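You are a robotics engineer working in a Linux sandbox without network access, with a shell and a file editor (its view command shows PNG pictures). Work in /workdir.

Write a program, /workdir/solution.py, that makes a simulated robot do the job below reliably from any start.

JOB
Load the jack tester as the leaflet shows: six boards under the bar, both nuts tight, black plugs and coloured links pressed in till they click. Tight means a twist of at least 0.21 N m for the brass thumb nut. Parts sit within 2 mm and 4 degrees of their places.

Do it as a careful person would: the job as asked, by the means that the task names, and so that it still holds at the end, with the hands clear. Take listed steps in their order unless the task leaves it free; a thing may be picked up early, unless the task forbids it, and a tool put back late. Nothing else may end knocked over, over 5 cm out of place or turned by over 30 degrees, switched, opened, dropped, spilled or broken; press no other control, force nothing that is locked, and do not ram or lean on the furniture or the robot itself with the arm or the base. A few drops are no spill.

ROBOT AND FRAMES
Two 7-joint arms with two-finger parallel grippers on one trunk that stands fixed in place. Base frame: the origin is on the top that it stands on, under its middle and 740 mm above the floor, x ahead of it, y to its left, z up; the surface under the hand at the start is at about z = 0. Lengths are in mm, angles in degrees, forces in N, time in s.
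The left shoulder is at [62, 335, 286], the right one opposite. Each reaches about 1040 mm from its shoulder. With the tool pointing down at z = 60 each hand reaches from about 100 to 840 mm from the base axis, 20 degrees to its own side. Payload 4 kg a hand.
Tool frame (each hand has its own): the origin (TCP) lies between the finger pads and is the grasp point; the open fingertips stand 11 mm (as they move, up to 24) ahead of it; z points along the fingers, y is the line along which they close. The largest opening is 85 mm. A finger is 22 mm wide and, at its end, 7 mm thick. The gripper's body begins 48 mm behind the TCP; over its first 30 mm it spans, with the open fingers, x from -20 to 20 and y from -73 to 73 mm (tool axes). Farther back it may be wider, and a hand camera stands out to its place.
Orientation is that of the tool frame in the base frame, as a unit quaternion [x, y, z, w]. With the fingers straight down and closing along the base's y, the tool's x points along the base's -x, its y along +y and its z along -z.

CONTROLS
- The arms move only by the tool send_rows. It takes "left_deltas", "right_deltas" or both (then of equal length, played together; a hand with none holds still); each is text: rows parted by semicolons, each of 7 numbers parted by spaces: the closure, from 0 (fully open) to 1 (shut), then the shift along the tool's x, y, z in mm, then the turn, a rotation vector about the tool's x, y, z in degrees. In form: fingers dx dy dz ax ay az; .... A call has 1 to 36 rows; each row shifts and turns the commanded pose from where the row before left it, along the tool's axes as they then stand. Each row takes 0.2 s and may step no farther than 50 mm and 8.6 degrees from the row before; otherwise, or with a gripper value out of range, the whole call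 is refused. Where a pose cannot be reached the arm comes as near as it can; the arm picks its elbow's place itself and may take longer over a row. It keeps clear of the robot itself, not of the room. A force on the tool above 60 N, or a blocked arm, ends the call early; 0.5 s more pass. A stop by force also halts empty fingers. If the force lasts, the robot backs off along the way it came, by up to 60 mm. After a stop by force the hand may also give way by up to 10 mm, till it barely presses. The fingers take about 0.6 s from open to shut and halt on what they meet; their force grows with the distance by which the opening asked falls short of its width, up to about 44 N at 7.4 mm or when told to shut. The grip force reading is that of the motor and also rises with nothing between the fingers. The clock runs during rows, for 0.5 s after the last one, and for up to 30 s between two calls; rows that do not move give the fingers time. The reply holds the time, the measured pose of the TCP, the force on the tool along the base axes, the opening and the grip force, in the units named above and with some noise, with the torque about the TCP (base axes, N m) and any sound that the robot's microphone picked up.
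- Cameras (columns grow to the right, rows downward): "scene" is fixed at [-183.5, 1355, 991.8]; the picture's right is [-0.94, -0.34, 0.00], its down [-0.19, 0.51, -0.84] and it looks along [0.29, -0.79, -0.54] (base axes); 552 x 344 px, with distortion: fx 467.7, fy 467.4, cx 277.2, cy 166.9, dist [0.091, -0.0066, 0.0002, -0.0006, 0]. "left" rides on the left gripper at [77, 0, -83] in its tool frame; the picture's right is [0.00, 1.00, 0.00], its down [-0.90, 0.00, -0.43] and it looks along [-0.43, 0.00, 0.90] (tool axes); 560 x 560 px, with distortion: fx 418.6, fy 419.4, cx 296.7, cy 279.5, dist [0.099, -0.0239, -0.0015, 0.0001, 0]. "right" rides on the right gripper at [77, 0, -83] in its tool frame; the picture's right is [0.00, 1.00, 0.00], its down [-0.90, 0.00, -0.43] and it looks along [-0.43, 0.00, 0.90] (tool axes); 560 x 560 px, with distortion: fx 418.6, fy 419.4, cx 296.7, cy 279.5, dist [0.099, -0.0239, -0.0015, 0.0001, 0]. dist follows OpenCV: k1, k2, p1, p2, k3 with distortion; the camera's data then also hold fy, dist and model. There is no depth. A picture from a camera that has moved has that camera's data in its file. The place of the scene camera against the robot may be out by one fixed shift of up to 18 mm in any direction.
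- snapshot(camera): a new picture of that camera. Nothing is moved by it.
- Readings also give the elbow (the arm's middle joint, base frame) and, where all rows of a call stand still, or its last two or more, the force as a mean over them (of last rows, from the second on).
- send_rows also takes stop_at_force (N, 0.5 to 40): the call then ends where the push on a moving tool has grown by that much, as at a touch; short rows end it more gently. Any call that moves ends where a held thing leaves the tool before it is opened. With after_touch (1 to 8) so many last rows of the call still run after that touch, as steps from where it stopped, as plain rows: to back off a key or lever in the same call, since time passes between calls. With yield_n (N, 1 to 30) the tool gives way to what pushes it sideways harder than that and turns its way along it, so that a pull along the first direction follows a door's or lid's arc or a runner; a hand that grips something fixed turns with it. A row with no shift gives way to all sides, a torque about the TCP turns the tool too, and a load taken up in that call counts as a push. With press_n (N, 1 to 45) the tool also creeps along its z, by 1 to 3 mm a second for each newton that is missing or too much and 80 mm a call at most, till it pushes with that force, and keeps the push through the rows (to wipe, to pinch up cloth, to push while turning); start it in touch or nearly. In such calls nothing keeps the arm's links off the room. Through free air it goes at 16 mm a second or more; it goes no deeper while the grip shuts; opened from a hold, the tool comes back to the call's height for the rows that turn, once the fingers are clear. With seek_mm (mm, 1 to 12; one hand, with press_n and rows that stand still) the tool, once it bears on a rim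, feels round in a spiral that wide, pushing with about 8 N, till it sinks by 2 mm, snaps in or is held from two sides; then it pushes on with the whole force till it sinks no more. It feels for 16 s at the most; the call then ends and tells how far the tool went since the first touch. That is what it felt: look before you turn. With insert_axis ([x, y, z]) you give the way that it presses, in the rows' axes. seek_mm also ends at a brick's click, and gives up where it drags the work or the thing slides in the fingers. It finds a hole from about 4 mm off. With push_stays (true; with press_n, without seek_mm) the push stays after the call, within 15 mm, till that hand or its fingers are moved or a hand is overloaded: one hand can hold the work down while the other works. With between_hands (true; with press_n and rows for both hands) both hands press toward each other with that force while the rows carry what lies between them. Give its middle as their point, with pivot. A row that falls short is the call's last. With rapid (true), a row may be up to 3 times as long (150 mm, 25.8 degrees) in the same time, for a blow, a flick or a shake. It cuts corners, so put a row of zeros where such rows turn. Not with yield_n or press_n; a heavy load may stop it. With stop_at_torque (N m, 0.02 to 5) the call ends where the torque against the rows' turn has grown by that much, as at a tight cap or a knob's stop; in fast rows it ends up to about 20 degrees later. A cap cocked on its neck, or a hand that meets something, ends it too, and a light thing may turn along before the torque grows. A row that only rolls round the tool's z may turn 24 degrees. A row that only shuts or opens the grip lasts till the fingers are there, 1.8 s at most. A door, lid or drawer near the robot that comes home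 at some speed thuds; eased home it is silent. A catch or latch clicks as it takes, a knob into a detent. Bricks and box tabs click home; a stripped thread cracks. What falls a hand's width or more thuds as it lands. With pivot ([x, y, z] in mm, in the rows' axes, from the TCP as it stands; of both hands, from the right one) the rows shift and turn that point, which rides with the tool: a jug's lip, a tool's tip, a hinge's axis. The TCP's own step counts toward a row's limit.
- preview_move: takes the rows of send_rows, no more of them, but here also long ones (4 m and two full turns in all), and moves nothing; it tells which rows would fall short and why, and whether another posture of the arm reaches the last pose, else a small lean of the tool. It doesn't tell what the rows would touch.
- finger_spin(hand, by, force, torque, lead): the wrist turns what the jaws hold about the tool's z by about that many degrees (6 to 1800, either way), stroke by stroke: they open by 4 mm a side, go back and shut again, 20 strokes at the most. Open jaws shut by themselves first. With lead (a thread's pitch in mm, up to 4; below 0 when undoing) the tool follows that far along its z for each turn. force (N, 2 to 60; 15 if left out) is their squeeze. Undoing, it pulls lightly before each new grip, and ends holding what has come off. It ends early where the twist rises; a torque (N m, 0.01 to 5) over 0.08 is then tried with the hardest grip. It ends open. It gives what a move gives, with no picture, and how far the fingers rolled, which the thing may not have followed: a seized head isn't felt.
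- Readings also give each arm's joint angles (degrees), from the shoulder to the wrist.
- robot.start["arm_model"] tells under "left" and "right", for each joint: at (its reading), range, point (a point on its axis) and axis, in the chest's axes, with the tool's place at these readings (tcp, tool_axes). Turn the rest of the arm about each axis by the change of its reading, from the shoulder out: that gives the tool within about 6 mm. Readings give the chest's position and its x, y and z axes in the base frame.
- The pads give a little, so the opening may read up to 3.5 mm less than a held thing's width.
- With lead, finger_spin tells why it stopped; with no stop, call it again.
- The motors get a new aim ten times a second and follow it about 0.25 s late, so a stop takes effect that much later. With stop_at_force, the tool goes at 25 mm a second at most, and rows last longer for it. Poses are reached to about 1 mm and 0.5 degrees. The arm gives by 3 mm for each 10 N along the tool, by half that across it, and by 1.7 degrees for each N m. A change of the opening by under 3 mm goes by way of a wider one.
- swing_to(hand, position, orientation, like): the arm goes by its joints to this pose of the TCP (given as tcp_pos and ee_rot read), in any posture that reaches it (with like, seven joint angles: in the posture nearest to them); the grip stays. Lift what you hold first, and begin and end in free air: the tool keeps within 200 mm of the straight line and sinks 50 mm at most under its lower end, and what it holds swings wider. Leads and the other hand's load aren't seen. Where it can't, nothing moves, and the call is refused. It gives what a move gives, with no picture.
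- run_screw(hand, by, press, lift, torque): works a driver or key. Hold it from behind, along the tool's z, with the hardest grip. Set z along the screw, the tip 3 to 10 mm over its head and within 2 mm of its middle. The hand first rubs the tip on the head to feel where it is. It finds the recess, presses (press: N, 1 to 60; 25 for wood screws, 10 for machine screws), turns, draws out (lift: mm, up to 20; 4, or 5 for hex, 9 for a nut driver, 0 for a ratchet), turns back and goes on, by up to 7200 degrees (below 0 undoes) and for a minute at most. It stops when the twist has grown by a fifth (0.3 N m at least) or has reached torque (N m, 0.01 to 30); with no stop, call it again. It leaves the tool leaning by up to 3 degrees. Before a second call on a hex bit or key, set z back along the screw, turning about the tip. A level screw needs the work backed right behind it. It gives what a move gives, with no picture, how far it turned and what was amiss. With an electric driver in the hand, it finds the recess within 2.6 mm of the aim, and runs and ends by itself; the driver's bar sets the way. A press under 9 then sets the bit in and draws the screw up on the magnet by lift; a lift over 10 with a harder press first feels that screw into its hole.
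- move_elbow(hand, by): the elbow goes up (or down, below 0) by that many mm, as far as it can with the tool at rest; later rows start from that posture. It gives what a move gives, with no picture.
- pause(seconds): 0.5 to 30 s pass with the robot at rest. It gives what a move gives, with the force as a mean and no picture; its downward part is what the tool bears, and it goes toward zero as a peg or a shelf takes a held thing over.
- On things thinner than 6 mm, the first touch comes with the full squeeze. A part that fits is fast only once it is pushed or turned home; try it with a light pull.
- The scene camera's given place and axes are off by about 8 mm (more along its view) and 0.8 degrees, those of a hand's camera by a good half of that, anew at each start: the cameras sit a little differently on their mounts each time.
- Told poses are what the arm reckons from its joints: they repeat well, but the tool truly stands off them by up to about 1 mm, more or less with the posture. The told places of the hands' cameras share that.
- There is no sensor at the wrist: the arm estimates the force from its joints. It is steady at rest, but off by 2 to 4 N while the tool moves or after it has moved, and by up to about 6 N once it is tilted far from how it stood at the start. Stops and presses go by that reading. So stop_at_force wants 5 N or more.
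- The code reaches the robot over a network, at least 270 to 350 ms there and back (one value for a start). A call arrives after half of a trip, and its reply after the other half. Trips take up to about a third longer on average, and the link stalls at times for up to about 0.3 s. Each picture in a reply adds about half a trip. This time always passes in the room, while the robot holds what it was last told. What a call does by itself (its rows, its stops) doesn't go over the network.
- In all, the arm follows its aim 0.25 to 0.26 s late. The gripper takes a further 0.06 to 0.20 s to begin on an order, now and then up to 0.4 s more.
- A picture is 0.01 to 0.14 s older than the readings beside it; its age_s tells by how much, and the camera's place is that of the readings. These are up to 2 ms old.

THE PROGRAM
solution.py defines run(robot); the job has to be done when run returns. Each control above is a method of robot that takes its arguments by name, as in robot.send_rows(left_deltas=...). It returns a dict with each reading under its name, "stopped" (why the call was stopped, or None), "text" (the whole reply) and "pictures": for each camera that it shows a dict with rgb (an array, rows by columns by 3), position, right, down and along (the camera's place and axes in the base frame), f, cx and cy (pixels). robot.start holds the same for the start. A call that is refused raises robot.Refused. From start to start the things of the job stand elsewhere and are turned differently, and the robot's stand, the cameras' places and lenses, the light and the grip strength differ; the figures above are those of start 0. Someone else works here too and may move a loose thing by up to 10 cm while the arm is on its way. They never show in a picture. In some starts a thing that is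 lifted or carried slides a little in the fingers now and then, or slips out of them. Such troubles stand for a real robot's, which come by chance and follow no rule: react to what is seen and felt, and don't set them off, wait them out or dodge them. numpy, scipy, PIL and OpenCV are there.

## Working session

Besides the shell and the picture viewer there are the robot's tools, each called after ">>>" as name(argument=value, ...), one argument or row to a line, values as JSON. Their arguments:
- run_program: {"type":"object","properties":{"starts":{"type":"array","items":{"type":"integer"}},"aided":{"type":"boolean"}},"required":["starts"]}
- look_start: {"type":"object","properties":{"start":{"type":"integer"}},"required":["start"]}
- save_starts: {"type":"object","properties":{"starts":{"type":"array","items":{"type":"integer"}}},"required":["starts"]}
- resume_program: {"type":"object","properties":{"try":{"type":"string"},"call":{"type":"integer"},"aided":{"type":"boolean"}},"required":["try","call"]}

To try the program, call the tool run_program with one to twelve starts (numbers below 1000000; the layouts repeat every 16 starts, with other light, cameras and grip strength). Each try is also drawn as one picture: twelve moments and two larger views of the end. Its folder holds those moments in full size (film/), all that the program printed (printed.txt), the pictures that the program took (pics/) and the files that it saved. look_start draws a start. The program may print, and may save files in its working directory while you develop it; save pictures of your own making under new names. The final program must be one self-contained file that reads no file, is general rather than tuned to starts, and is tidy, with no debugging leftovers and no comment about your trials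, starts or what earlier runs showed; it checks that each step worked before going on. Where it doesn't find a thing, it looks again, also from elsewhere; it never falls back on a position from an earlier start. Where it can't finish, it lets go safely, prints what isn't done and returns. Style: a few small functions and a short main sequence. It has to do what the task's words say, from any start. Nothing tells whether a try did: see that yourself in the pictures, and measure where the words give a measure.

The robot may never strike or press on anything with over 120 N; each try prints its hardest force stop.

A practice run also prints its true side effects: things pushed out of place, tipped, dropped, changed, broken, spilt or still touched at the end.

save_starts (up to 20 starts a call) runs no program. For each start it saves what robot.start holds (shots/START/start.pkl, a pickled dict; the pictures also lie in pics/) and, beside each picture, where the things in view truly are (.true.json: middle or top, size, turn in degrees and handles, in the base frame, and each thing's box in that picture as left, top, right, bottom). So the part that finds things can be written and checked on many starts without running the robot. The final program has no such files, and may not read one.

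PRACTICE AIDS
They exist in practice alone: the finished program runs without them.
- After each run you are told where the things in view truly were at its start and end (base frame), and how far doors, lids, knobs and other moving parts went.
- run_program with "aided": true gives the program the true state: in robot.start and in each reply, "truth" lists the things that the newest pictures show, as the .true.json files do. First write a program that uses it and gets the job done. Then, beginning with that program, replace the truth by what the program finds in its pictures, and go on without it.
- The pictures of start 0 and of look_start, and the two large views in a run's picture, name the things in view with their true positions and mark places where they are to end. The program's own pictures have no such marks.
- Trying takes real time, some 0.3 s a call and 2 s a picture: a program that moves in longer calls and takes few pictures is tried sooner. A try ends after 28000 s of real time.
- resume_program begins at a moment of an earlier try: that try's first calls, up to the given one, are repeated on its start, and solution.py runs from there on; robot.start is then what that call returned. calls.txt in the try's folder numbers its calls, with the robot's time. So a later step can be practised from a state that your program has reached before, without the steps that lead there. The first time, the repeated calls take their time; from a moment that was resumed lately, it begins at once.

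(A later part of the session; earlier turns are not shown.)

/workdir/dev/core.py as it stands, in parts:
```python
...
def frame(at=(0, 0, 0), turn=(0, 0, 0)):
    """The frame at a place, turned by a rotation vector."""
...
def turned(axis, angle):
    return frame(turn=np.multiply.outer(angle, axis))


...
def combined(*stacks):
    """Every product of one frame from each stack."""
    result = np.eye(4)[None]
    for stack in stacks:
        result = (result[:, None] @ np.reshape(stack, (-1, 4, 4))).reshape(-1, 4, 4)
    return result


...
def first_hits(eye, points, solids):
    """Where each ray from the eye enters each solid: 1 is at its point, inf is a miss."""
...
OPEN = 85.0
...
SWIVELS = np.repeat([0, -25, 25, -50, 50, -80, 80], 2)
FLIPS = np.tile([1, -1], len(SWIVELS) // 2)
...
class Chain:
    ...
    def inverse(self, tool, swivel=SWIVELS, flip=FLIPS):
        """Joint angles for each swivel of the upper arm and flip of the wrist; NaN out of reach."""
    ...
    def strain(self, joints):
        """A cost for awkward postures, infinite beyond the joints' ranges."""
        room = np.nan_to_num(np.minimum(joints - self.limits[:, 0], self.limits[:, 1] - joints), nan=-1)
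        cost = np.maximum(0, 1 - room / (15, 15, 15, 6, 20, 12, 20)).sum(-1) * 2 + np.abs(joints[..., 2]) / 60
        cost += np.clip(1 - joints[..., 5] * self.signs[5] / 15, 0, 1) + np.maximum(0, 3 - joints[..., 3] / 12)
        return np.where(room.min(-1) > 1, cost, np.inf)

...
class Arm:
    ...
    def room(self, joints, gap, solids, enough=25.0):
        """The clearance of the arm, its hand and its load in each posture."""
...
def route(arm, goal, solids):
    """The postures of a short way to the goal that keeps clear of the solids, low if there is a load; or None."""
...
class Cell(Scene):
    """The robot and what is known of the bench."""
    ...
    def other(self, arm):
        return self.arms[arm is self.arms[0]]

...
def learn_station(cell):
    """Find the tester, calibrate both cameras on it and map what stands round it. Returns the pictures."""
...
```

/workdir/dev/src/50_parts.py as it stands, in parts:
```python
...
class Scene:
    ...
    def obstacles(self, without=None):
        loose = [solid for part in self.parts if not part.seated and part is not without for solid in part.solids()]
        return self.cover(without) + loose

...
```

View /workdir/runs/043_start269/film.png

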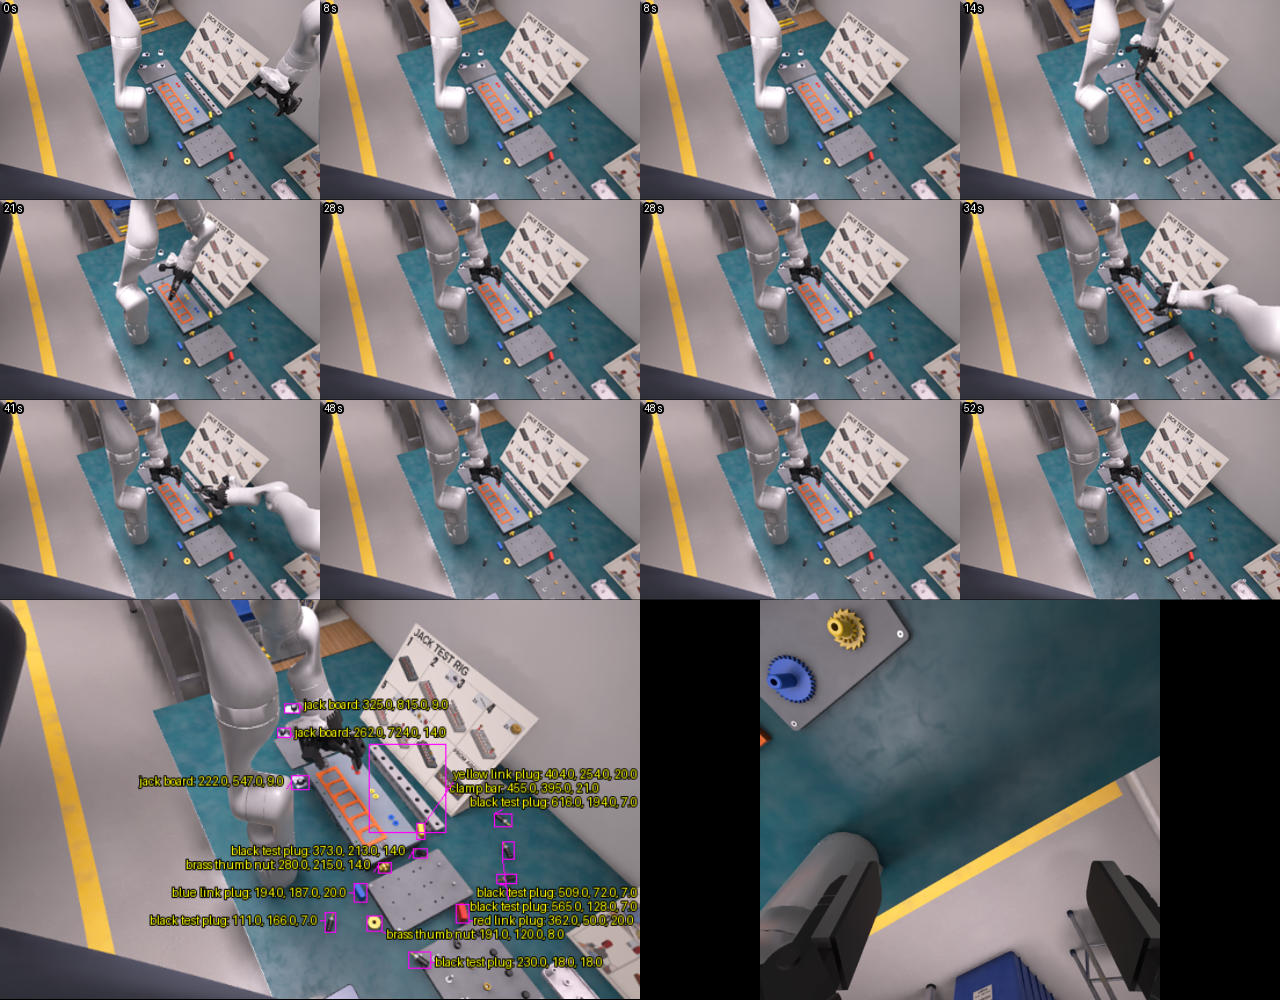

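```bash
cd /workdir; cat dev/src/60_cell.py; cat dev/src/90_job.py
```

```text
# ---------------------------------------------------------------- moving about the bench

def raised(chain, joints, height):
    """The posture with the hand lifted by about that much."""
    lifted = chain.like(joints, moved(chain.forward(joints)[0], height * Z))
    if np.isfinite(chain.strain(lifted)) and np.abs(lifted - joints).max() < 60:
        return lifted
    return joints - np.eye(7)[1] * chain.signs[1] * height / 6


def waypoints(arm, start, goal, scattered):
    """Postures that a route may lead through: the two ends, some above and behind them, recent and random ones."""
    chain, stops = arm.chain, [start, goal] + arm.trail[-10:] * bool(scattered)
    for end in (start, goal):
        back = chain.like(end, chain.forward(end)[0] @ frame(-70 * Z))
        lifted = [raised(chain, end, height) for height in (45, 100, 170, 260)]
        tucked = np.r_[end[0], np.array([-18, 0, 105, 0, 93]) * chain.signs[1:6], end[6]]
        stops += lifted + [back, tucked, np.where(np.isin(np.arange(7), (1, 3)), arm.parked, lifted[1])]
    random = np.random.default_rng(scattered)
    between = start + (goal - start) * random.choice((0, 0.5, 1), (scattered, 1))
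    spread = random.normal((0, -20, 0, -10, 0, 0, 0), (35, 20, 25, 25, 25, 30, 30), (scattered, 7))
    stops = np.vstack([stops, between + spread * random.uniform(0.2, 1.3, (scattered, 1))])
    return stops[np.r_[True, True, np.isfinite(chain.strain(stops[2:]))]]


def route(arm, goal, solids):
    """The postures of a short way to the goal that keeps clear of the solids, low if there is a load; or None."""
    ends = np.array([arm.joints, goal])
    at_ends = arm.room(ends, arm.gap, solids)

    def is_free(a, b):
        path = np.linspace(a, b, int(np.abs(b - a).max() / 2.5) + 2)
        wanted = np.minimum(20, (at_ends - 1.5 + 0.6 * np.abs(path[:, None] - ends).max(-1)).min(1))
        return all((arm.room(path[n::4], arm.gap, solids) > wanted[n::4]).all() for n in range(min(4, len(path))))

    for scattered in (0, 60) if at_ends[1] > 0 else ():
        stops = waypoints(arm, *ends, scattered)
        stops = np.vstack([ends, stops[2:][arm.room(stops[2:], arm.gap, solids) > 20]])
        fall = np.maximum(0, arm.chain.forward(stops)[0][:, 2, 3] - 130) * bool(arm.load)
        lengths = np.abs((stops[:, None] - stops) * (1.5, 1.5, 1, 1, 1, 1, 0.7)).max(-1) + 25 + 0.4 * (fall[:, None] + fall)
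        checked = set()
        while len(checked) < 300:
            total, onward = dijkstra(lengths, indices=1, return_predecessors=True)
            if np.isinf(total[0]):
                break
            way = [0]
            while way[-1] != 1:
                a, b = way[-1], onward[way[-1]]
                fresh = (a, b) not in checked
                checked.add((a, b))
                if fresh and not is_free(stops[a], stops[b]):
                    lengths[a, b] = lengths[b, a] = np.inf
                    break
                way.append(b)
            else:
                return stops[way[1:]]
    return None


class Cell(Scene):
    """The robot and what is known of the bench."""

    def __init__(self, robot):
        readings = dict(robot.start)
        self.robot = robot
        self.arms = [Arm(robot, side, readings) for side in ("left", "right")]
        self.tried_grips, self.shoved, self.looks = [], [], []
        super().__init__(MAST + BEHIND + [solid for arm in self.arms for solid in arm.column])

    def other(self, arm):
        return self.arms[arm is self.arms[0]]

    def tries(self, part):
        return sum(norm(tool[:3, 3] - part.middle) < 40 for _, tool in self.tried_grips)

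    def shoves_at(self, part):
        return sum(norm(place - part.middle) < 25 for place in self.shoved)

    def travel(self, arm, goal, make_way=True):
        """Take the arm through free air to a posture; the other arm gives way if it has to and holds nothing."""
        other = self.other(arm)
        if make_way and not other.load:
            if arm.room(np.linspace(arm.joints, goal, 12)[2:], arm.gap, other.solids(other.joints), 51).min() > 50:
                with suppress(NoWay):
                    return self.travel(arm, goal, make_way=False)
            self.park(other)
        stops = route(arm, goal, self.obstacles(arm.load and arm.load.part) + other.solids(other.joints))
        if stops is None:
            raise NoWay(f"no free way for the {arm.side} arm")
        for stop in stops:
            arm.trail.append(arm.joints)
            arm.swing(arm.joints, stop)

    def park(self, arm):
        goal = np.r_[arm.parked[:6], np.clip(arm.joints[6], -150, 150)]
        if arm.joints[5] * goal[5] < 0:
            goal[4:6] = np.copysign(155, arm.joints[4]), -goal[5]
        if np.abs(goal - arm.joints).max() > 30:
            with suppress(NoWay):
                self.travel(arm, goal, make_way=False)

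    def snap(self, arm):
        picture = self.robot.snapshot(camera=arm.side)["pictures"][arm.side]
        return View(picture, arm.told, arm, arm.gap, self.other(arm).silhouette())

    def snap_both(self):
        return [self.snap(arm) for arm in self.arms]

    def anchored(self, view):
        """A picture of the tester, with the camera's place corrected by where it shows the nest."""
        cover = [solid for part in self.parts for solid in part.solids()]
        play = np.clip(norm(view.eye - self.tester[:3, 3]) / 230, 1, 1.6) ** 2
        slack = 0.6 * play, 0.6 * play, 0.3, 0.02, 0.02, 0.1 * play
        seen = fit(nest_shape(), self.tester, [view], cover, slack, reach=2 * play)
        view.told = inv(view.arm.correction) @ self.tester @ inv(seen) @ view.tool
        return view

    def sights(self, target, slant, apart):
        """Frames that look along lines of sight to a place, and a cost for each; those that were used lately cost more."""
        sights = combined(turned(Z, np.arange(0, 360, 30)), turned(Y, 180 - np.arange(10, 61, 10)))
        cost = np.abs(angle_between(sights[:, :3, 2], -Z) - slant) / 12
        for view in apart:
            cost += np.maximum(0, 45 - angle_between(sights[:, :3, 2], target - view.eye)) / 5
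        for place, eye in self.looks[-12:]:
            cost += (norm(place - target) < 15) * ramp(angle_between(sights[:, :3, 2], place - eye), 30, 0)
        return sights, cost

    def look(self, target, distance, slant=20, arms=None, apart=(), drawback=lambda sights: 0):
        """Picture a place from about that distance and slant, and not from where the `apart` views were."""
        sights, cost = self.sights(target, slant, apart)
        cost += drawback(sights[:, :3, 2])
        aims, cost = combined(sights, turned(Z, np.arange(0, 360, 45))), np.repeat(cost, 8)
        busy = [solid for arm in self.arms if arm.load for solid in arm.solids(arm.joints)]
        solids, options = self.obstacles(), []
        for arm, stretch in product(arms or self.arms, (1, 1.3, 1.7)):
            tools = frame(target) @ aims @ frame(-distance * stretch * Z) @ inv(arm.mount)
            joints = arm.chain.inverse(tools, SWIVELS[:6], FLIPS[:6])
            total = arm.chain.strain(joints) + np.nan_to_num(norm(joints - arm.joints, axis=-1)) / 100
            for n, k in enumerate(total.argmin(1)):
                options.append((total[n, k] + cost[n] + 5 * (stretch - 1), arm, joints[n, k], tools[n]))
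        tries = 0
        for total, arm, joints, tool in sorted(options, key=lambda option: option[0])[:400]:
            if not np.isfinite(total) or tool[2, 3] < 85 or arm.room(joints[None], OPEN, busy, 60)[0] < 60:
                continue
            eye = (tool @ arm.mount)[:3, 3]
            in_sight = first_hits(eye, target[None], self.standing + self.fixtures).min() > 0.97
            if in_sight and tries < 6 and arm.room(joints[None], OPEN, solids)[0] > 22:
                tries += 1
                with suppress(NoWay):
                    self.travel(arm, joints)
                    self.looks.append((target, eye))
                    return self.snap(arm)
        raise NoWay("no place to look from")
# ---------------------------------------------------------------- the job

def choose(cell, seat):
    """The loose part that is easiest to take to a seat. One that lies on the tester is in the way and goes first."""
    def effort(part):
        grip, direct = plan_grip(cell, part, seat)
        doubt = 30 * max(0, 0.7 - part.score) + 4 * cell.tries(part)
        return (grip.cost if grip else 20) + 8 * (not direct) + doubt - 15 * cell.is_over(CASE, part.middle)

    parts = cell.loose(seat.kind)
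    return min(parts, key=effort) if len(parts) > 1 else parts[0]


def grasp(cell, part, seat, spare):
    """Close a hand on a part in the best grip that an arm can get to, if any; returns what plan_grip does."""
    for _ in range(10):
        grip, direct = plan_grip(cell, part, seat, 4, spare)
        with suppress(NoWay):
            if grip:
                take_hold(cell, grip)
            return grip, direct
    return None, False


def take(cell, part, seat):
    """Pick a part up, or else a neighbour that is in the way. Returns what plan_grip does."""
    neighbours = [other for other in cell.loose() if other is not part and norm(other.middle - part.middle) < 70]
    for taken, spare in product([part] + neighbours, (1.2, 0.2)):
        grip, direct = grasp(cell, taken, seat, spare)
        if grip:
            way = cell.way_out(taken)
            if way.any():
                ease_along(grip.arm, way)
            grip.arm.load = grip
            pull_up(grip.arm, 55)
            return grip, direct
    cell.tried_grips.append((None, part.pose))
    raise Setback(f"there is no room to grip the {part.kind.name}")


def retighten(cell, nut, seat):
    """Take hold of a nut that is already on its stud, and turn it till it is tight."""
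    nut.pose = seat.poses[0]
    grip, direct = plan_grip(cell, nut, seat)
    if not direct:
        raise Setback("there is no room to turn the nut")
    take_hold(cell, grip)
    cell.park(cell.other(grip.arm))
    tighten(grip.arm, nut.pose)
    let_go(grip.arm)


def fill(cell, seat):
    """Bring a part to a seat, by way of the bench where it needs another grip."""
    part = choose(cell, seat)
    for _ in range(5):
        part = inspect(cell, part)
        for under in cell.seats_under(part, (3, 12, 8) if part.kind is NUT else (1.2, 1.2, 2.5)):
            if part.kind is NUT:
                retighten(cell, part, under)
            return confirm(cell, under, part, cell.snap_both())
        if cell.tries(part) > 2 * cell.shoves_at(part) and shove(cell, part):
            continue
        grip, direct = take(cell, part, seat)
        if direct:
            put_in(cell, grip.arm, seat)
            return confirm(cell, seat, grip.part, cell.snap_both())
        lay_down(cell, grip.arm, seat)


def empty_hands(cell, seat):
    """Put down whatever is held, and open the fingers."""
    for arm in cell.arms:
        with suppress(Setback):
            if arm.load:
                lay_down(cell, arm, seat)
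        with suppress(Setback):
            if arm.load:
                arm.shift(-arm.tool[2, 3] * Z, step=5, stop_at_force=6)
        if arm.fingers:
            let_go(arm)


def audit(cell, seats):
    """Look the tester over, and check that these parts are still in their seats."""
    views = []
    for y in (-70, 70, 0):
        views.append(cell.look(carry(cell.tester, np.array([(0, y, 55)]))[0], 300, 35, apart=views))
    for seat in seats:
        confirm(cell, seat, seat.part, views)


def do_step(cell, seats):
    """Fill the seats of one step of the leaflet, trying again after setbacks."""
    hunts = {seat.kind: hunting_grounds(cell, seat.kind) for seat in seats}
    for _ in range(4 * len(seats) + 12):
        empty = [seat for seat in seats if not seat.part]
        if empty:
            hunt(cell, empty[0].kind, hunts[empty[0].kind])
        try:
            if not empty:
                return audit(cell, seats)
            fill(cell, empty[0])
        except Setback as setback:
            print(f"Trying again: {setback}.")
            empty_hands(cell, (empty or seats)[0])
    raise Setback("there were too many setbacks")


def run(robot):
    cell = Cell(robot)
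    try:
        survey(cell, learn_station(cell))
        for seats in cell.steps:
            do_step(cell, seats)
        print("The tester is loaded.")
    except Setback as setback:
        missing = [seat.kind.name for seats in cell.steps for seat in seats if not seat.part]
        print(f"Not done, because {setback}:", ", ".join(missing) if cell.steps else "everything")
    for arm in cell.arms:
        with suppress(Setback):
            cell.park(arm)
```

```bash
cd /workdir; cat dev/src/30_arm.py; cat runs/043_start270/printed.txt; grep -n -i "stop\|force" runs/043_start270/calls.txt | head; ls runs/043_start270
```

```text
# ---------------------------------------------------------------- the arms

OPEN = 85.0
CAMERA = frame((77, 0, -83), (0, -25.45, 0)) @ turned(Z, 90)
SWIVELS = np.repeat([0, -25, 25, -50, 50, -80, 80], 2)
FLIPS = np.tile([1, -1], len(SWIVELS) // 2)


def tip_reach(gap):
    """How far the fingertips stand ahead of the TCP at an opening."""
    return np.sqrt(57.15 ** 2 - (gap / 2 - 6) ** 2) - 32.9


def closure(gap):
    return float(np.interp(gap, (0, 8.4, 17.2, 30, 42, 64.4, 85), (1, 0.9, 0.8, 0.65, 0.5, 0.25, 0)))


def finger_boxes(gap):
    """Pad, backing and knuckle of each finger as (x, y, z) ranges in the tool frame."""
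    half, tip = gap / 2, tip_reach(gap)
    one = [((-11, 11), (half, half + 7), (tip - 38, tip)),
           ((-8, 8), (half + 7, half + 13.5), (tip - 38, tip - 4)),
           ((-19, 19), (half, half + 13), (tip - 52, tip - 38)),
           ((-14, 14), (half + 13, half + 31), (tip - 54, tip - 42))]
    return [(x, (side * y[0], side * y[1]), z) for side in (1, -1) for x, y, z in one]


def pad_shape():
    """The rubber pads of the open fingers."""
    corners = [(x * side, z) for side in (1, -1) for x, z in ((11, -26.8), (11, 9.6), (9.6, 11))]
    return [Solid([(x, side * y, z) for x, z in corners for y in (42.6, 44)], "black") for side in (1, -1)]


@lru_cache(maxsize=None)
def finger_solids(gap):
    half, tip = gap / 2, tip_reach(gap)
    linkage = [(half, tip - 45), (half + 32, tip - 45), (68, -70), (66, -92), (6, -92)]
    return [box(*ranges) for ranges in finger_boxes(gap)] + [
        Solid([(x, side * y, z) for x in (-20, 20) for y, z in linkage]) for side in (1, -1)]


@lru_cache(maxsize=None)
def hand_balls(gap):
    """Middles and radii of balls that cover the gripper and its camera."""
    fingers = np.vstack([lattice(*ranges, step) for ranges, step in zip(finger_boxes(gap), 2 * (4.5, 6.5, 13, 13))])
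    groups = [(fingers, 0),
              (lattice((-9, 9), (-56 - gap / 10, 56 + gap / 10), (-80, -59), 19), 13),
              (lattice((72, 91), (-7, 7), (-106, -91), 20), 13),
              (lattice((-48, -38), (-14, 14), (-110, -91), 20), 13),
              (lattice((50, 72), (-36, 36), (-156, -154), 24), 20),
              (np.outer((-118, -145, -175), Z), 43)]
    return (np.vstack([points for points, _ in groups]),
            np.concatenate([np.full(len(points), float(radius)) for points, radius in groups]))


def hand_clearance(tools, gap, solids, enough=20.0):
    points, radii = hand_balls(round(gap))
    return clearance(carry(tools, points), solids, radii, enough)


def plane_turn(angle, i, j):
    """Rotation matrices that turn axis i toward axis j by angles in radians."""
    R = np.tile(np.eye(3), np.shape(angle) + (1, 1))
    R[..., i, i] = R[..., j, j] = np.cos(angle)
    R[..., j, i] = np.sin(angle)
    R[..., i, j] = -R[..., j, i]
    return R


def roll_and_bend(roll, bend):
    return plane_turn(roll, 0, 1) @ plane_turn(bend, 2, 0)


class Chain:
    """Kinematics of one arm, whose joints roll and bend in turn."""
    RADII = np.array([52, 52, 52, 55, 48, 46, 46, 48, 45, 44])

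    def __init__(self, model, chest):
        points = np.array(model["point"] + [model["tcp"]]) + chest
        axes, tool = unit(np.array(model["axis"])), np.array(model["tool_axes"]).T
        for n, reading in enumerate(model["at"]):
            back = turned(axes[n], -reading)[:3, :3]
            points[n + 1:] = (points[n + 1:] - points[n]) @ back.T + points[n]
            axes[n + 1:], tool = axes[n + 1:] @ back.T, back @ tool
        self.signs, self.limits, self.tool_axes = np.sign(axes.sum(1)), np.array(model["range"]), tool.round()
        self.shoulder = np.r_[points[0, :2], points[1, 2]]
        self.upper = np.array([0, points[2, 1] - points[0, 1], points[3, 2] - points[1, 2]])
        self.fore = np.array([0, points[5, 1] - points[2, 1], points[5, 2] - points[3, 2]])
        self.hand = points[7, 2] - points[5, 2]

    def forward(self, joints):
        """The tool frame, the elbow and the wrist."""
        t = np.moveaxis(np.radians(joints * self.signs), -1, 0)
        upper = roll_and_bend(t[0], t[1])
        fore = upper @ roll_and_bend(t[2], t[3])
        elbow = self.shoulder + upper @ self.upper
        wrist = elbow + fore @ self.fore
        tool = np.tile(np.eye(4), t.shape[1:] + (1, 1))
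        tool[..., :3, :3] = fore @ roll_and_bend(t[4], t[5]) @ plane_turn(t[6], 0, 1) @ self.tool_axes
        tool[..., :3, 3] = wrist + tool[..., :3, 2] * self.hand
        return tool, elbow, wrist

    def inverse(self, tool, swivel=SWIVELS, flip=FLIPS):
        """Joint angles for each swivel of the upper arm and flip of the wrist; NaN out of reach."""
        tool = tool[..., None, :, :]
        w = tool[..., :3, 3] - tool[..., :3, 2] * self.hand - self.shoulder
        (_, ay, az), (_, by, bz) = self.upper, self.fore
        t3 = np.radians(swivel) * self.signs[2]
        cos3, sin3 = np.cos(t3), np.sin(t3)
        rest = (np.sum(w * w, -1) - self.upper @ self.upper - self.fore @ self.fore) / 2 - ay * by * cos3
        with np.errstate(invalid="ignore"):
            t4 = np.arctan2(ay * sin3, az) + np.arccos(rest / (bz * np.hypot(az, ay * sin3)))
            vx, vy = bz * np.sin(t4) * cos3 - by * sin3, ay + by * cos3 + bz * np.sin(t4) * sin3
            out = np.sqrt(w[..., 0] ** 2 + w[..., 1] ** 2 - vy ** 2)
        t2 = np.arctan2(out, w[..., 2]) - np.arctan2(vx, az + bz * np.cos(t4))
        t1 = np.arctan2(w[..., 1], w[..., 0]) - np.arctan2(vy, out)
        t3 = np.broadcast_to(t3, t4.shape)
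        M = np.swapaxes(roll_and_bend(t1, t2) @ roll_and_bend(t3, t4), -1, -2) @ tool[..., :3, :3] @ self.tool_axes.T
        t5 = np.arctan2(flip * M[..., 1, 2], flip * M[..., 0, 2])
        t6 = flip * np.arccos(np.clip(M[..., 2, 2], -1, 1))
        t7 = np.arctan2(flip * M[..., 2, 1], -flip * M[..., 2, 0])
        return (np.degrees(np.stack([t1, t2, t3, t4, t5, t6, t7], -1)) * self.signs + 180) % 360 - 180

    def like(self, joints, tool):
        """Joint angles for another tool frame in the same kind of posture."""
        flip = 1 if joints[5] * self.signs[5] >= 0 else -1
        return self.inverse(tool, joints[2:3], np.array([flip]))[..., 0, :]

    def strain(self, joints):
        """A cost for awkward postures, infinite beyond the joints' ranges."""
        room = np.nan_to_num(np.minimum(joints - self.limits[:, 0], self.limits[:, 1] - joints), nan=-1)
        cost = np.maximum(0, 1 - room / (15, 15, 15, 6, 20, 12, 20)).sum(-1) * 2 + np.abs(joints[..., 2]) / 60
        cost += np.clip(1 - joints[..., 5] * self.signs[5] / 15, 0, 1) + np.maximum(0, 3 - joints[..., 3] / 12)
        return np.where(room.min(-1) > 1, cost, np.inf)

    def stroke_strain(self, start, end):
        """Postures at the start of a short straight stroke, and the cost of making it in each."""
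        first, last = self.inverse(start), self.inverse(end)
        jump = np.nan_to_num(np.abs(first - last).max(-1))
        cost = np.maximum(self.strain(first), self.strain(last)) + jump / 60
        return first, np.where(jump < 70, cost, np.inf)

    def balls(self, joints):
        """Middles of balls, with RADII, that cover the arm from mid upper arm to the gripper."""
        tool, elbow, wrist = self.forward(joints)
        middles = [self.shoulder + (elbow - self.shoulder) * k for k in (0.4, 0.6, 0.8, 1)]
        middles += [elbow + (wrist - elbow) * k for k in (0.25, 0.5, 0.75, 1)]
        return np.stack(middles + [wrist + tool[..., :3, 2] * k for k in (50, 100)], -2)


def rows_along(path, fingers):
    """Rows that lead from each frame of a path to the next."""
    steps = inv(path[:-1]) @ path[1:]
    turns = Rotation.from_matrix(steps[:, :3, :3]).as_rotvec(degrees=True)
    return np.c_[np.full(len(steps), fingers), steps[:, :3, 3], turns]


def straight(start, end, step):
    shift, turn = offset(start, end)
    count = int(max(norm(shift) / step, norm(turn) / 8.4)) + 1
    share = np.linspace(0, 1, count + 1)[:, None]
    return moved(start, share * shift, share * turn)


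class Arm:
    """One arm with its gripper and camera."""

    def __init__(self, robot, side, readings):
        self.robot, self.side, self.readings = robot, side, readings
        self.chain = Chain(robot.start["arm_model"][side], robot.start["chest position"])
        x, y, z = self.chain.shoulder
        self.column = [post(x, y, 48, (0, 170)), box((x - 58, x), (y - 25, y + 25), (0, 100)),
                       capsule((x, y, 220), (x, y, z), 66)]
        self.parked = np.array([np.sign(y) * 80, -3, 0, 112, 0, 71, 0]) * self.chain.signs
        self.mount, self.correction, self.gains = CAMERA, np.eye(4), np.float32((0.97, 1, 0.92))
        self.fingers = 0.0
        self.load, self.sounds, self.trail = None, [], []

    def read(self, name):
        return np.array(self.readings[f"{self.side}_{name}"], float)

    @property
    def tool(self):
        return self.correction @ self.told

    @property
    def told(self):
        return frame(self.read("tcp_pos"), Rotation.from_quat(self.read("ee_rot")).as_rotvec(degrees=True))

    @property
    def joints(self):
        return self.read("joint angles")

    @property
    def gap(self):
        return float(np.clip(self.read("finger_gap"), 0, OPEN))

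    def solids(self, joints):
        tool, elbow, wrist = self.chain.forward(joints)
        return [capsule(self.chain.shoulder, elbow, 58), capsule(elbow, wrist, 56),
                capsule(wrist, tool[:3, 3] - 100 * tool[:3, 2], 48),
                box((-58, 102), (-48, 48), (-170, -80)).at(tool), box((-21, 21), (-75, 75), (-95, 25)).at(tool)]

    def silhouette(self):
        return self.solids(self.joints)[:-1] + placed(finger_solids(round(self.gap)), self.tool)

    def room(self, joints, gap, solids, enough=25.0):
        """The clearance of the arm, its hand and its load in each posture."""
        tools = self.chain.forward(joints)[0]
        gaps = np.minimum(hand_clearance(tools, gap, solids, enough),
                          clearance(self.chain.balls(joints), solids, Chain.RADII, enough))
        if self.load:
            points = carry(tools @ self.load.in_hand, self.load.part.kind.points)
            gaps = np.minimum(gaps, clearance(points, solids, 0, enough))
        return gaps

    def call(self, control, **arguments):
        try:
            reply = getattr(self.robot, control)(**arguments)
        except self.robot.Refused as refusal:
            raise NoWay(f"{control} was refused: {refusal}") from refusal
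        self.readings.update(reply)
        self.sounds += [reply["heard"]] if reply.get("heard") else []
        if self.load:
            part, width = self.load.part, self.load.hold.width
            part.pose = self.tool @ self.load.in_hand
            if self.gap < min(width - 4, 9):
                self.load = None
                raise Setback(f"the {part.kind.name} slipped out of the fingers")
        return reply

    def play(self, rows, **options):
        for first in range(0, len(rows), 36):
            text = "; ".join(" ".join(f"{value:.4f}" for value in row) for row in rows[first:first + 36])
            reply = self.call("send_rows", **{f"{self.side}_deltas": text}, **options)
            if reply["stopped"]:
                break
        return reply

    def still(self, count):
        return np.tile([self.fingers, 0, 0, 0, 0, 0, 0], (count, 1))

    def glide(self, *goals, step=30.0, settle=1, **options):
        """Go straight from frame to frame."""
        starts = (self.tool,) + goals[:-1]
        rows = [rows_along(straight(a, b, step), self.fingers) for a, b in zip(starts, goals)]
        return self.play(np.vstack(rows + [self.still(settle)]), **options)

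    def shift(self, by, **options):
        return self.glide(moved(self.tool, by), **options)

    def press(self, way, force, rows, **options):
        return self.play(self.still(rows), press_n=force, insert_axis=(way @ self.tool[:3, :3]).tolist(), **options)

    def line_up(self, goal):
        """Come as near to a frame close by as the play in the joints allows."""
        for gain in (1, 0.7, 0.6, 0.5, 0.5):
            shift, turn = offset(self.tool, goal)
            if norm(shift * (1, 1, 0.4)) < 0.35 and norm(turn) < 0.4:
                break
            self.glide(moved(self.tool, gain * shift, gain * turn), step=12, settle=2)

    def set_gap(self, gap):
        self.fingers = closure(gap)
        return self.play(self.still(1))

    def is_at(self, tool, within=6.0):
        shift, turn = offset(self.tool, tool)
        return norm(shift) < within and norm(turn) < 2.5

    def swing(self, start, goal):
        """Go from one posture to another with all joints turning evenly, in halves if it cannot be done at once."""
        change, tool, reply = np.abs(goal - start), self.chain.forward(goal)[0], None
        if change[:6].max() < 15 and change[6] < 60:
            reply = self.glide(tool, step=20)
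        elif change[0] < 70 and change[:6].max() < 110:
            with suppress(NoWay):
                reply = self.call("swing_to", hand=self.side, position=tool[:3, 3].tolist(), like=goal.tolist(),
                                  orientation=Rotation.from_matrix(tool[:3, :3]).as_quat().tolist())
        if reply is None:
            self.swing(start, (start + goal) / 2)
            self.swing((start + goal) / 2, goal)
        elif reply["stopped"]:
            raise Setback(f"the {self.side} arm was stopped: {reply['stopped']}")
        elif not self.is_at(tool):
            raise NoWay(f"the {self.side} arm fell short")
Trying again: the nut slipped out of the fingers.
Trying again: the plug slipped out of the fingers.
The tester is loaded.
calls.txt
film
film.png
pics
printed.txt
solution.py
```

```bash
cd /workdir/dev; cat build.sh; cat x_log.py; cat nt.sh; sed -n 1,400p src/80_handle.py
```

```text
#!/bin/bash
# build.sh [extra ...]: core.py = the sources; solution.py = the sources + extras
cd /workdir; python3 - "$@" <<'P'
import glob,sys
s='\n\n\n'.join(open(f).read().strip('\n') for f in sorted(glob.glob('dev/src/*.py')))+'\n'
open('dev/core.py','w').write(s)
for f in sys.argv[1:]: s+='\n\n'+open(f).read()
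compile(s,'solution.py','exec'); open('solution.py','w').write(s)
P
import pickle as _pk, time as _tm, sys as _sys
_sys.path.insert(0, '/workdir/dev')
import harness as _h
_run = run
def run(robot): _h.main(globals(), _run, robot)
#!/bin/bash
# nt.sh run from to [pattern]: notes only
awk -v a=$2 -v b=$3 '$1 ~ /^[0-9]+$/ {n=$1; next} n>=a && n<=b && !/(review|comes_free) -> *$/ && !/fill ===/ && !/is_seated -> True/ && !/audit/ {$1=""; print n $0}' /workdir/runs/$1/trace.txt | grep -E "${4:-.}" | tr -s ' ' | cut -c1-${5:-150}
# ---------------------------------------------------------------- handling parts

TWISTS = 5 * [0.29] + [0.27, 0.25, 0.24, 0.23, 0.22]  # N m, asked for in turn: tight is 0.21, and a weak grip slips early


def back_off(arm):
    arm.glide(arm.tool @ frame(-HOVER * Z), step=15)
    arm.set_gap(OPEN)


def let_go(arm):
    arm.load = None
    arm.set_gap(min(arm.gap + 7, OPEN))
    back_off(arm)


def reach_down(cell, arm, joints, tool, gap):
    """Bring the fingers, this far open, from the posture above a frame down to it; returns whether they got there."""
    arm.set_gap(gap)
    cell.travel(arm, joints)
    arm.line_up(tool @ frame(-40 * Z))
    arm.shift(40 * tool[:3, 2], step=4, stop_at_force=8)
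    return arm.is_at(tool, 3)


def shove(cell, part):
    """Slide a part out of a tight spot with the shut fingers; returns whether there was a way to try that."""
    for _, arm, joints, tool, stroke in shoves(cell, part)[5 * cell.shoves_at(part)::3][:10]:
        with suppress(NoWay):
            arrived = reach_down(cell, arm, joints, tool, 0)
            cell.shoved.append(part.middle)
            if arrived:
                arm.shift(stroke, step=4, stop_at_force=10)
                arm.shift(-5 * unit(stroke))
                part.pose = moved(part.pose, offset(tool, arm.tool)[0])
            back_off(arm)
            return True
        arm.set_gap(OPEN)
    return False


def take_hold(cell, grip):
    """Close the fingers on a part, and check by the opening that they have it."""
    arm = grip.arm
    cell.tried_grips.append((arm, grip.tool))
    if reach_down(cell, arm, grip.joints, grip.tool, grip.gap):
        arm.set_gap(0)
        if abs(arm.gap - grip.hold.width) < 2 + (grip.gap - grip.hold.width) / 5:
            return
        arm.set_gap(grip.gap)
    back_off(arm)
    raise Setback(f"the fingers did not get the {grip.part.kind.name}")


def ease_along(arm, way):
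    """Push a jammed plug gently sideways till it has reached a hole of the tray, then take the push off."""
    reached = [-np.inf] * 3
    for _ in range(16):
        arm.press(way, 22, 25)
        reached.append(arm.tool[:3, 3] @ way)
        if reached[-1] - reached[-4] < 0.5:
            break
    arm.press(way, 1, 15)


def comes_free(arm, force):
    """Draw the held part up by 25 mm, pulling no harder than that; returns whether it came."""
    start = arm.tool[2, 3]
    stopped = arm.shift(25 * Z, step=3, settle=0, stop_at_force=force)["stopped"]
    return not stopped and arm.tool[2, 3] > start + 3


def pull_up(arm, height):
    """Lift the held part, or let go of it if it does not come."""
    name = arm.load.part.kind.name
    if not comes_free(arm, 25):
        let_go(arm)
        raise Setback(f"the {name} does not come free")
    arm.shift((height - 25) * Z, step=12)


def hover(cell, arm, ways):
    """Carry the held part over the first of these placings that the arm can get to; returns the pose there."""
    for _, pose, joints in islice(ways, 6):
        with suppress(NoWay):
            cell.travel(arm, joints)
            return pose
    raise NoWay(f"there is no way to put the {arm.load.part.kind.name} down")


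def lay_down(cell, arm, seat):
    """Put the held part on the bare bench, turned so that it is easy to take from there."""
    part = arm.load.part
    pose = hover(cell, arm, layings(cell, arm.load, seat))
    arm.glide(pose @ inv(arm.load.in_hand), step=4, stop_at_force=6)
    let_go(arm)
    part.pose = pose


def height_over(arm, goal):
    return arm.load.part.pose[2, 3] - goal[2, 3]


def lower(arm, goal):
    """Lower the held part till it bears on something; returns how far short of its goal that is."""
    arm.shift(-(height_over(arm, goal) + 2) * Z, step=1.5, settle=2, stop_at_force=6)
    return height_over(arm, goal)


def wiggle(arm):
    """Move the held part round in small circles while bearing down on it lightly."""
    angles, swing = np.arange(0, 720, 45), 20 / np.ptp(arm.load.part.kind.points[:, 0]) + 0.5
    shifts = 1.5 * turned(Z, angles)[:, :3, 0] - np.outer(1 + angles / 180, Z)
    arm.glide(*moved(arm.tool, shifts, np.outer(swing * np.sin(np.radians(1.5 * angles)), Z)), moved(arm.tool, -5 * Z), settle=2)


def set_in(arm, goal):
    """Let a board down into its pocket, or the bar over the studs and jacks."""
    height = np.inf
    while height - lower(arm, goal) > 2:
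        height = height_over(arm, goal)
        if height > 0.6:
            wiggle(arm)
        if height_over(arm, goal) < 1.5:
            return True
        arm.shift(6 * Z, step=3)
    return False


def click_in(arm, goal):
    """Press a plug into its socket till it snaps in, feeling for the hole if its pin meets the rim."""
    arm.sounds, entered = [], arm.load.part.kind.pins - 3
    if entered < lower(arm, goal) < 18:
        arm.press(-Z, 24, 2, seek_mm=3)
        entered = 4.5
    if "snap" not in arm.sounds and height_over(arm, goal) < entered:
        arm.press(-Z, 24, 12)
    return "snap" in arm.sounds


def start_thread(arm, goal):
    """Set the held nut on its stud and give it a first turn; returns whether it then withstands a light pull."""
    above = arm.tool
    for attempt in range(3):
        if not 4 < lower(arm, goal) < 13:
            break
        if attempt == 1:
            wiggle(arm)
        if attempt == 2:
            arm.press(-Z, 9, 2, seek_mm=4)
        axis = frame(arm.load.part.middle)
        arm.glide(axis @ turned(Z, -20) @ inv(axis) @ arm.tool)
        if not comes_free(arm, 9):
            return True
        arm.line_up(above)
    return False


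def screw_on(arm, goal):
    started = start_thread(arm, goal)
    if started:
        tighten(arm, goal)
    return started


def tighten(arm, goal):
    """Spin the nut that is between the fingers down its stud till the twist is high enough."""
    arm.load, place = None, goal[:3, 3] + (tip_reach(28) - 3) * Z
    arm.set_gap(42)
    for twist in TWISTS:
        arm.line_up(frame(place) @ upright(-arm.tool[:3, 2]) @ frame(-arm.tool[:3, 3]) @ arm.tool)
        verdict = arm.call("finger_spin", hand=arm.side, by=600, force=20, torque=twist, lead=THREAD_PITCH)["stopped"] or ""
        arm.fingers = closure(arm.gap)
        if "torque asked" in verdict or any(float(felt) >= 0.24 for felt in re.findall(r"([\d.]+) N m", verdict)):
            return
        if arm.gap < 20:
            break
    raise Setback("the nut did not come tight")


def put_in(cell, arm, seat):
    """Carry the held part to its seat and make it fast there."""
    grip, solids = arm.load, cell.obstacles(arm.load.part)
    fasten = {BOARD: set_in, BAR: set_in, NUT: screw_on}.get(seat.kind, click_in)
    for _ in range(3):
        goal = hover(cell, arm, seatings(replace(grip, joints=arm.joints), seat, solids))
        planned = goal @ inv(grip.in_hand)
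        measure_load(cell, arm, watch_load(cell, arm))
        if norm(offset(planned, goal @ inv(grip.in_hand))) > 8:
            continue
        if seat.kind is NUT:
            cell.park(cell.other(arm))
        arm.line_up(moved(goal, seat.height * Z) @ inv(grip.in_hand))
        if fasten(arm, goal):
            grip.part.pose = goal
            return let_go(arm)
        pull_up(arm, seat.height + 15)
    raise Setback(f"the {seat.kind.name} did not go in")


def is_seated(cell, seat, part, views):
    """Whether the pictures show a part in its seat."""
    cover, views = cell.cover(part), [cell.anchored(view) for view in views]
    found = judged(part.kind, fit(part.kind.shape, part.pose, views, cover, (2, 2, 2, 3, 3, 5)), views, cover)
    return found.score > 0.4 and (seat.misfit(found.pose) < (1.5, 1.9, 4)).all()


def confirm(cell, seat, part, views):
    """Check that a part is in its seat, from other sides too if these pictures leave doubt."""
    seat.part, part.seated, closer = None, False, []
    for slant in (35, 50, None):
        if is_seated(cell, seat, part, closer[-2:] or views):
            seat.part, part.seated = part, True
            return
        for _ in range(2 if slant else 0):
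            closer.append(cell.look(part.middle + 10 * Z, 280 if part.kind is BAR else 190, slant, apart=closer))
    raise Setback(f"the {seat.kind.name} is not seen in its place")
```

```bash
cd /workdir/dev; cat > x_look.py <<'E'
import collections as _c
def _look(self, target, distance, slant=20, arms=None, apart=(), drawback=lambda sights: 0):
    try:
        return _look0(self, target, distance, slant, arms, apart, drawback)
    except NoWay:
        sights, cost = self.sights(target, slant, apart)
        aims, cost = combined(sights, turned(Z, np.arange(0, 360, 45))), np.repeat(cost, 8)
        solids, options = self.obstacles(), []
        for arm, stretch in product(arms or self.arms, (1, 1.3, 1.7)):
            tools = frame(target) @ aims @ frame(-distance * stretch * Z) @ inv(arm.mount)
            joints = arm.chain.inverse(tools, SWIVELS[:6], FLIPS[:6])
            total = arm.chain.strain(joints) + np.nan_to_num(norm(joints - arm.joints, axis=-1)) / 100
            for n, k in enumerate(total.argmin(1)):
                options.append((total[n, k] + cost[n] + 5 * (stretch - 1), arm, joints[n, k], tools[n]))
        print('here', [a.joints for a in self.arms], [a.room(a.joints[None], OPEN, solids) for a in self.arms])
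        shown = 0
        for i, (total, arm, joints, tool) in enumerate(sorted(options, key=lambda option: option[0])):
            if not np.isfinite(total): print('finite', i); break
            eye = (tool @ arm.mount)[:3, 3]
            s = first_hits(eye, target[None], self.standing + self.fixtures).min() > 0.97
            r = arm.room(joints[None], OPEN, solids)[0]
            if s and r > 22 and tool[2, 3] >= 85 and shown < 25:
                shown += 1
                o = self.other(arm)
                print(i, round(total, 1), joints.round(), 'other', arm.room(joints[None], OPEN, o.solids(o.joints), 60).round(), 'route', route(arm, joints, solids + o.solids(o.joints)) is not None)
        raise
_look0, Cell.look = Cell.look, _look
def run(robot):
    cell = Cell(robot)
    with suppress(Setback):
        learn_station(cell)
        print('learnt')
E
./build.sh dev/x_look.py; grep -n "leaflet" src/50_parts.py src/20_models.py
```

```text
src/50_parts.py:121:def leaflet_steps(tester):
src/50_parts.py:122:    """The seats, step by step in the leaflet's order."""
src/50_parts.py:242:        self.leaflets = [easel(420, (-1500, 1500)), box((690, 900), (-1500, 1500), (0, 1500))]
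src/50_parts.py:247:        self.tester, self.fixtures, self.steps = tester, placed(fixture_shapes(), tester), leaflet_steps(tester)
src/50_parts.py:249:        self.leaflets = [easel(160, (-1000, 350)).at(tester)]
src/50_parts.py:264:        return self.supports(without) + self.standing + self.leaflets
src/50_parts.py:280:    def fit_leaflets(self, views):
src/50_parts.py:283:        self.leaflets = []
src/50_parts.py:289:            self.leaflets.append(easel(0, (-212, 212)).at(pose) if scores.max() > 5 else spare.at(self.tester))
src/50_parts.py:297:        return feet[view.shows(feet, self.standing + self.leaflets) & (x > -345) & (x < 425) & (y > -690) & (y < 615)]
src/50_parts.py:342:        if part and part.is_credible() and clearance(part.middle[None], self.leaflets) > 0:
src/50_parts.py:370:        screens = self.standing + self.leaflets + self.fixtures[:1]
src/20_models.py:70:    """The room taken by a leaflet that leans back from a foot line at x."""
```

>>> run_program(
  starts=[269],
)

```text
start 269: the program ran to its end; ended at 46 s after 20 calls; force stops 0; side effects: none; picture: runs/044_start269/film.png
truly, at the start (base frame, mm): jack board middle [84.0, 667.0, 9.0], turned -149.0 degrees; jack board middle [361.0, 681.0, 15.0], turned -113.0 degrees; jack board middle [222.0, 547.0, 9.0], turned 179.0 degrees; jack board middle [325.0, 815.0, 9.0], turned -117.0 degrees; jack board middle [262.0, 724.0, 14.0], turned 50.0 degrees; jack board middle [416.0, 786.0, 9.0], turned -34.0 degrees; clamp bar middle [455.0, 395.0, 21.0], turned -90.0 degrees; brass thumb nut middle [280.0, 215.0, 14.0], turned -180.0 degrees; brass thumb nut middle [191.0, 120.0, 8.0], turned -56.0 degrees; black test plug middle [509.0, 72.0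, 7.0], turned 75.0 degrees; black test plug middle [373.0, 213.0, 14.0], turned 69.0 degrees; black test plug middle [111.0, 166.0, 7.0], turned -44.0 degrees; black test plug middle [616.0, 194.0, 7.0], turned -167.0 degrees; black test plug middle [230.0, 18.0, 18.0], turned 25.0 degrees; black test plug middle [565.0, 128.0, 7.0], turned -18.0 degrees; red link plug middle [362.0, 50.0, 20.0], turned -116.0 degrees
truly, at the end (base frame, mm): jack board middle [361.0, 681.0, 15.0], turned -113.0 degrees; jack board middle [222.0, 547.0, 9.0], turned 179.0 degrees; jack board middle [325.0, 815.0, 9.0], turned -117.0 degrees; jack board middle [262.0, 724.0, 14.0], turned 50.0 degrees; jack board middle [416.0, 786.0, 9.0], turned -34.0 degrees; clamp bar middle [455.0, 395.0, 21.0], turned -90.0 degrees; brass thumb nut middle [280.0, 215.0, 14.0], turned -180.0 degrees; brass thumb nut middle [191.0, 120.0, 8.0], turned -56.0 degrees; black test plug middle [373.0, 213.0, 14.0], turned 69.0 degrees; black test plug middle [111.0, 166.0, 7.0], turned -44.0 degrees; black test plug middle [230.0, 18.0, 18.0], turned 25.0 degrees; red link plug middle [362.0, 50.0, 20.0], turned -116.0 degrees; yellow link plug middle [404.0, 254.0, 20.0], turned -116.0 degrees; blue link plug middle [194.0, 187.0, 20.0], turned -93.0 degrees; leaflet middle [598.0, 477.0, 133.0], turned -88.0 degrees; long black pawl middle [319.0, 12.0, 19.0], turned -50.0 degrees
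learnt
```

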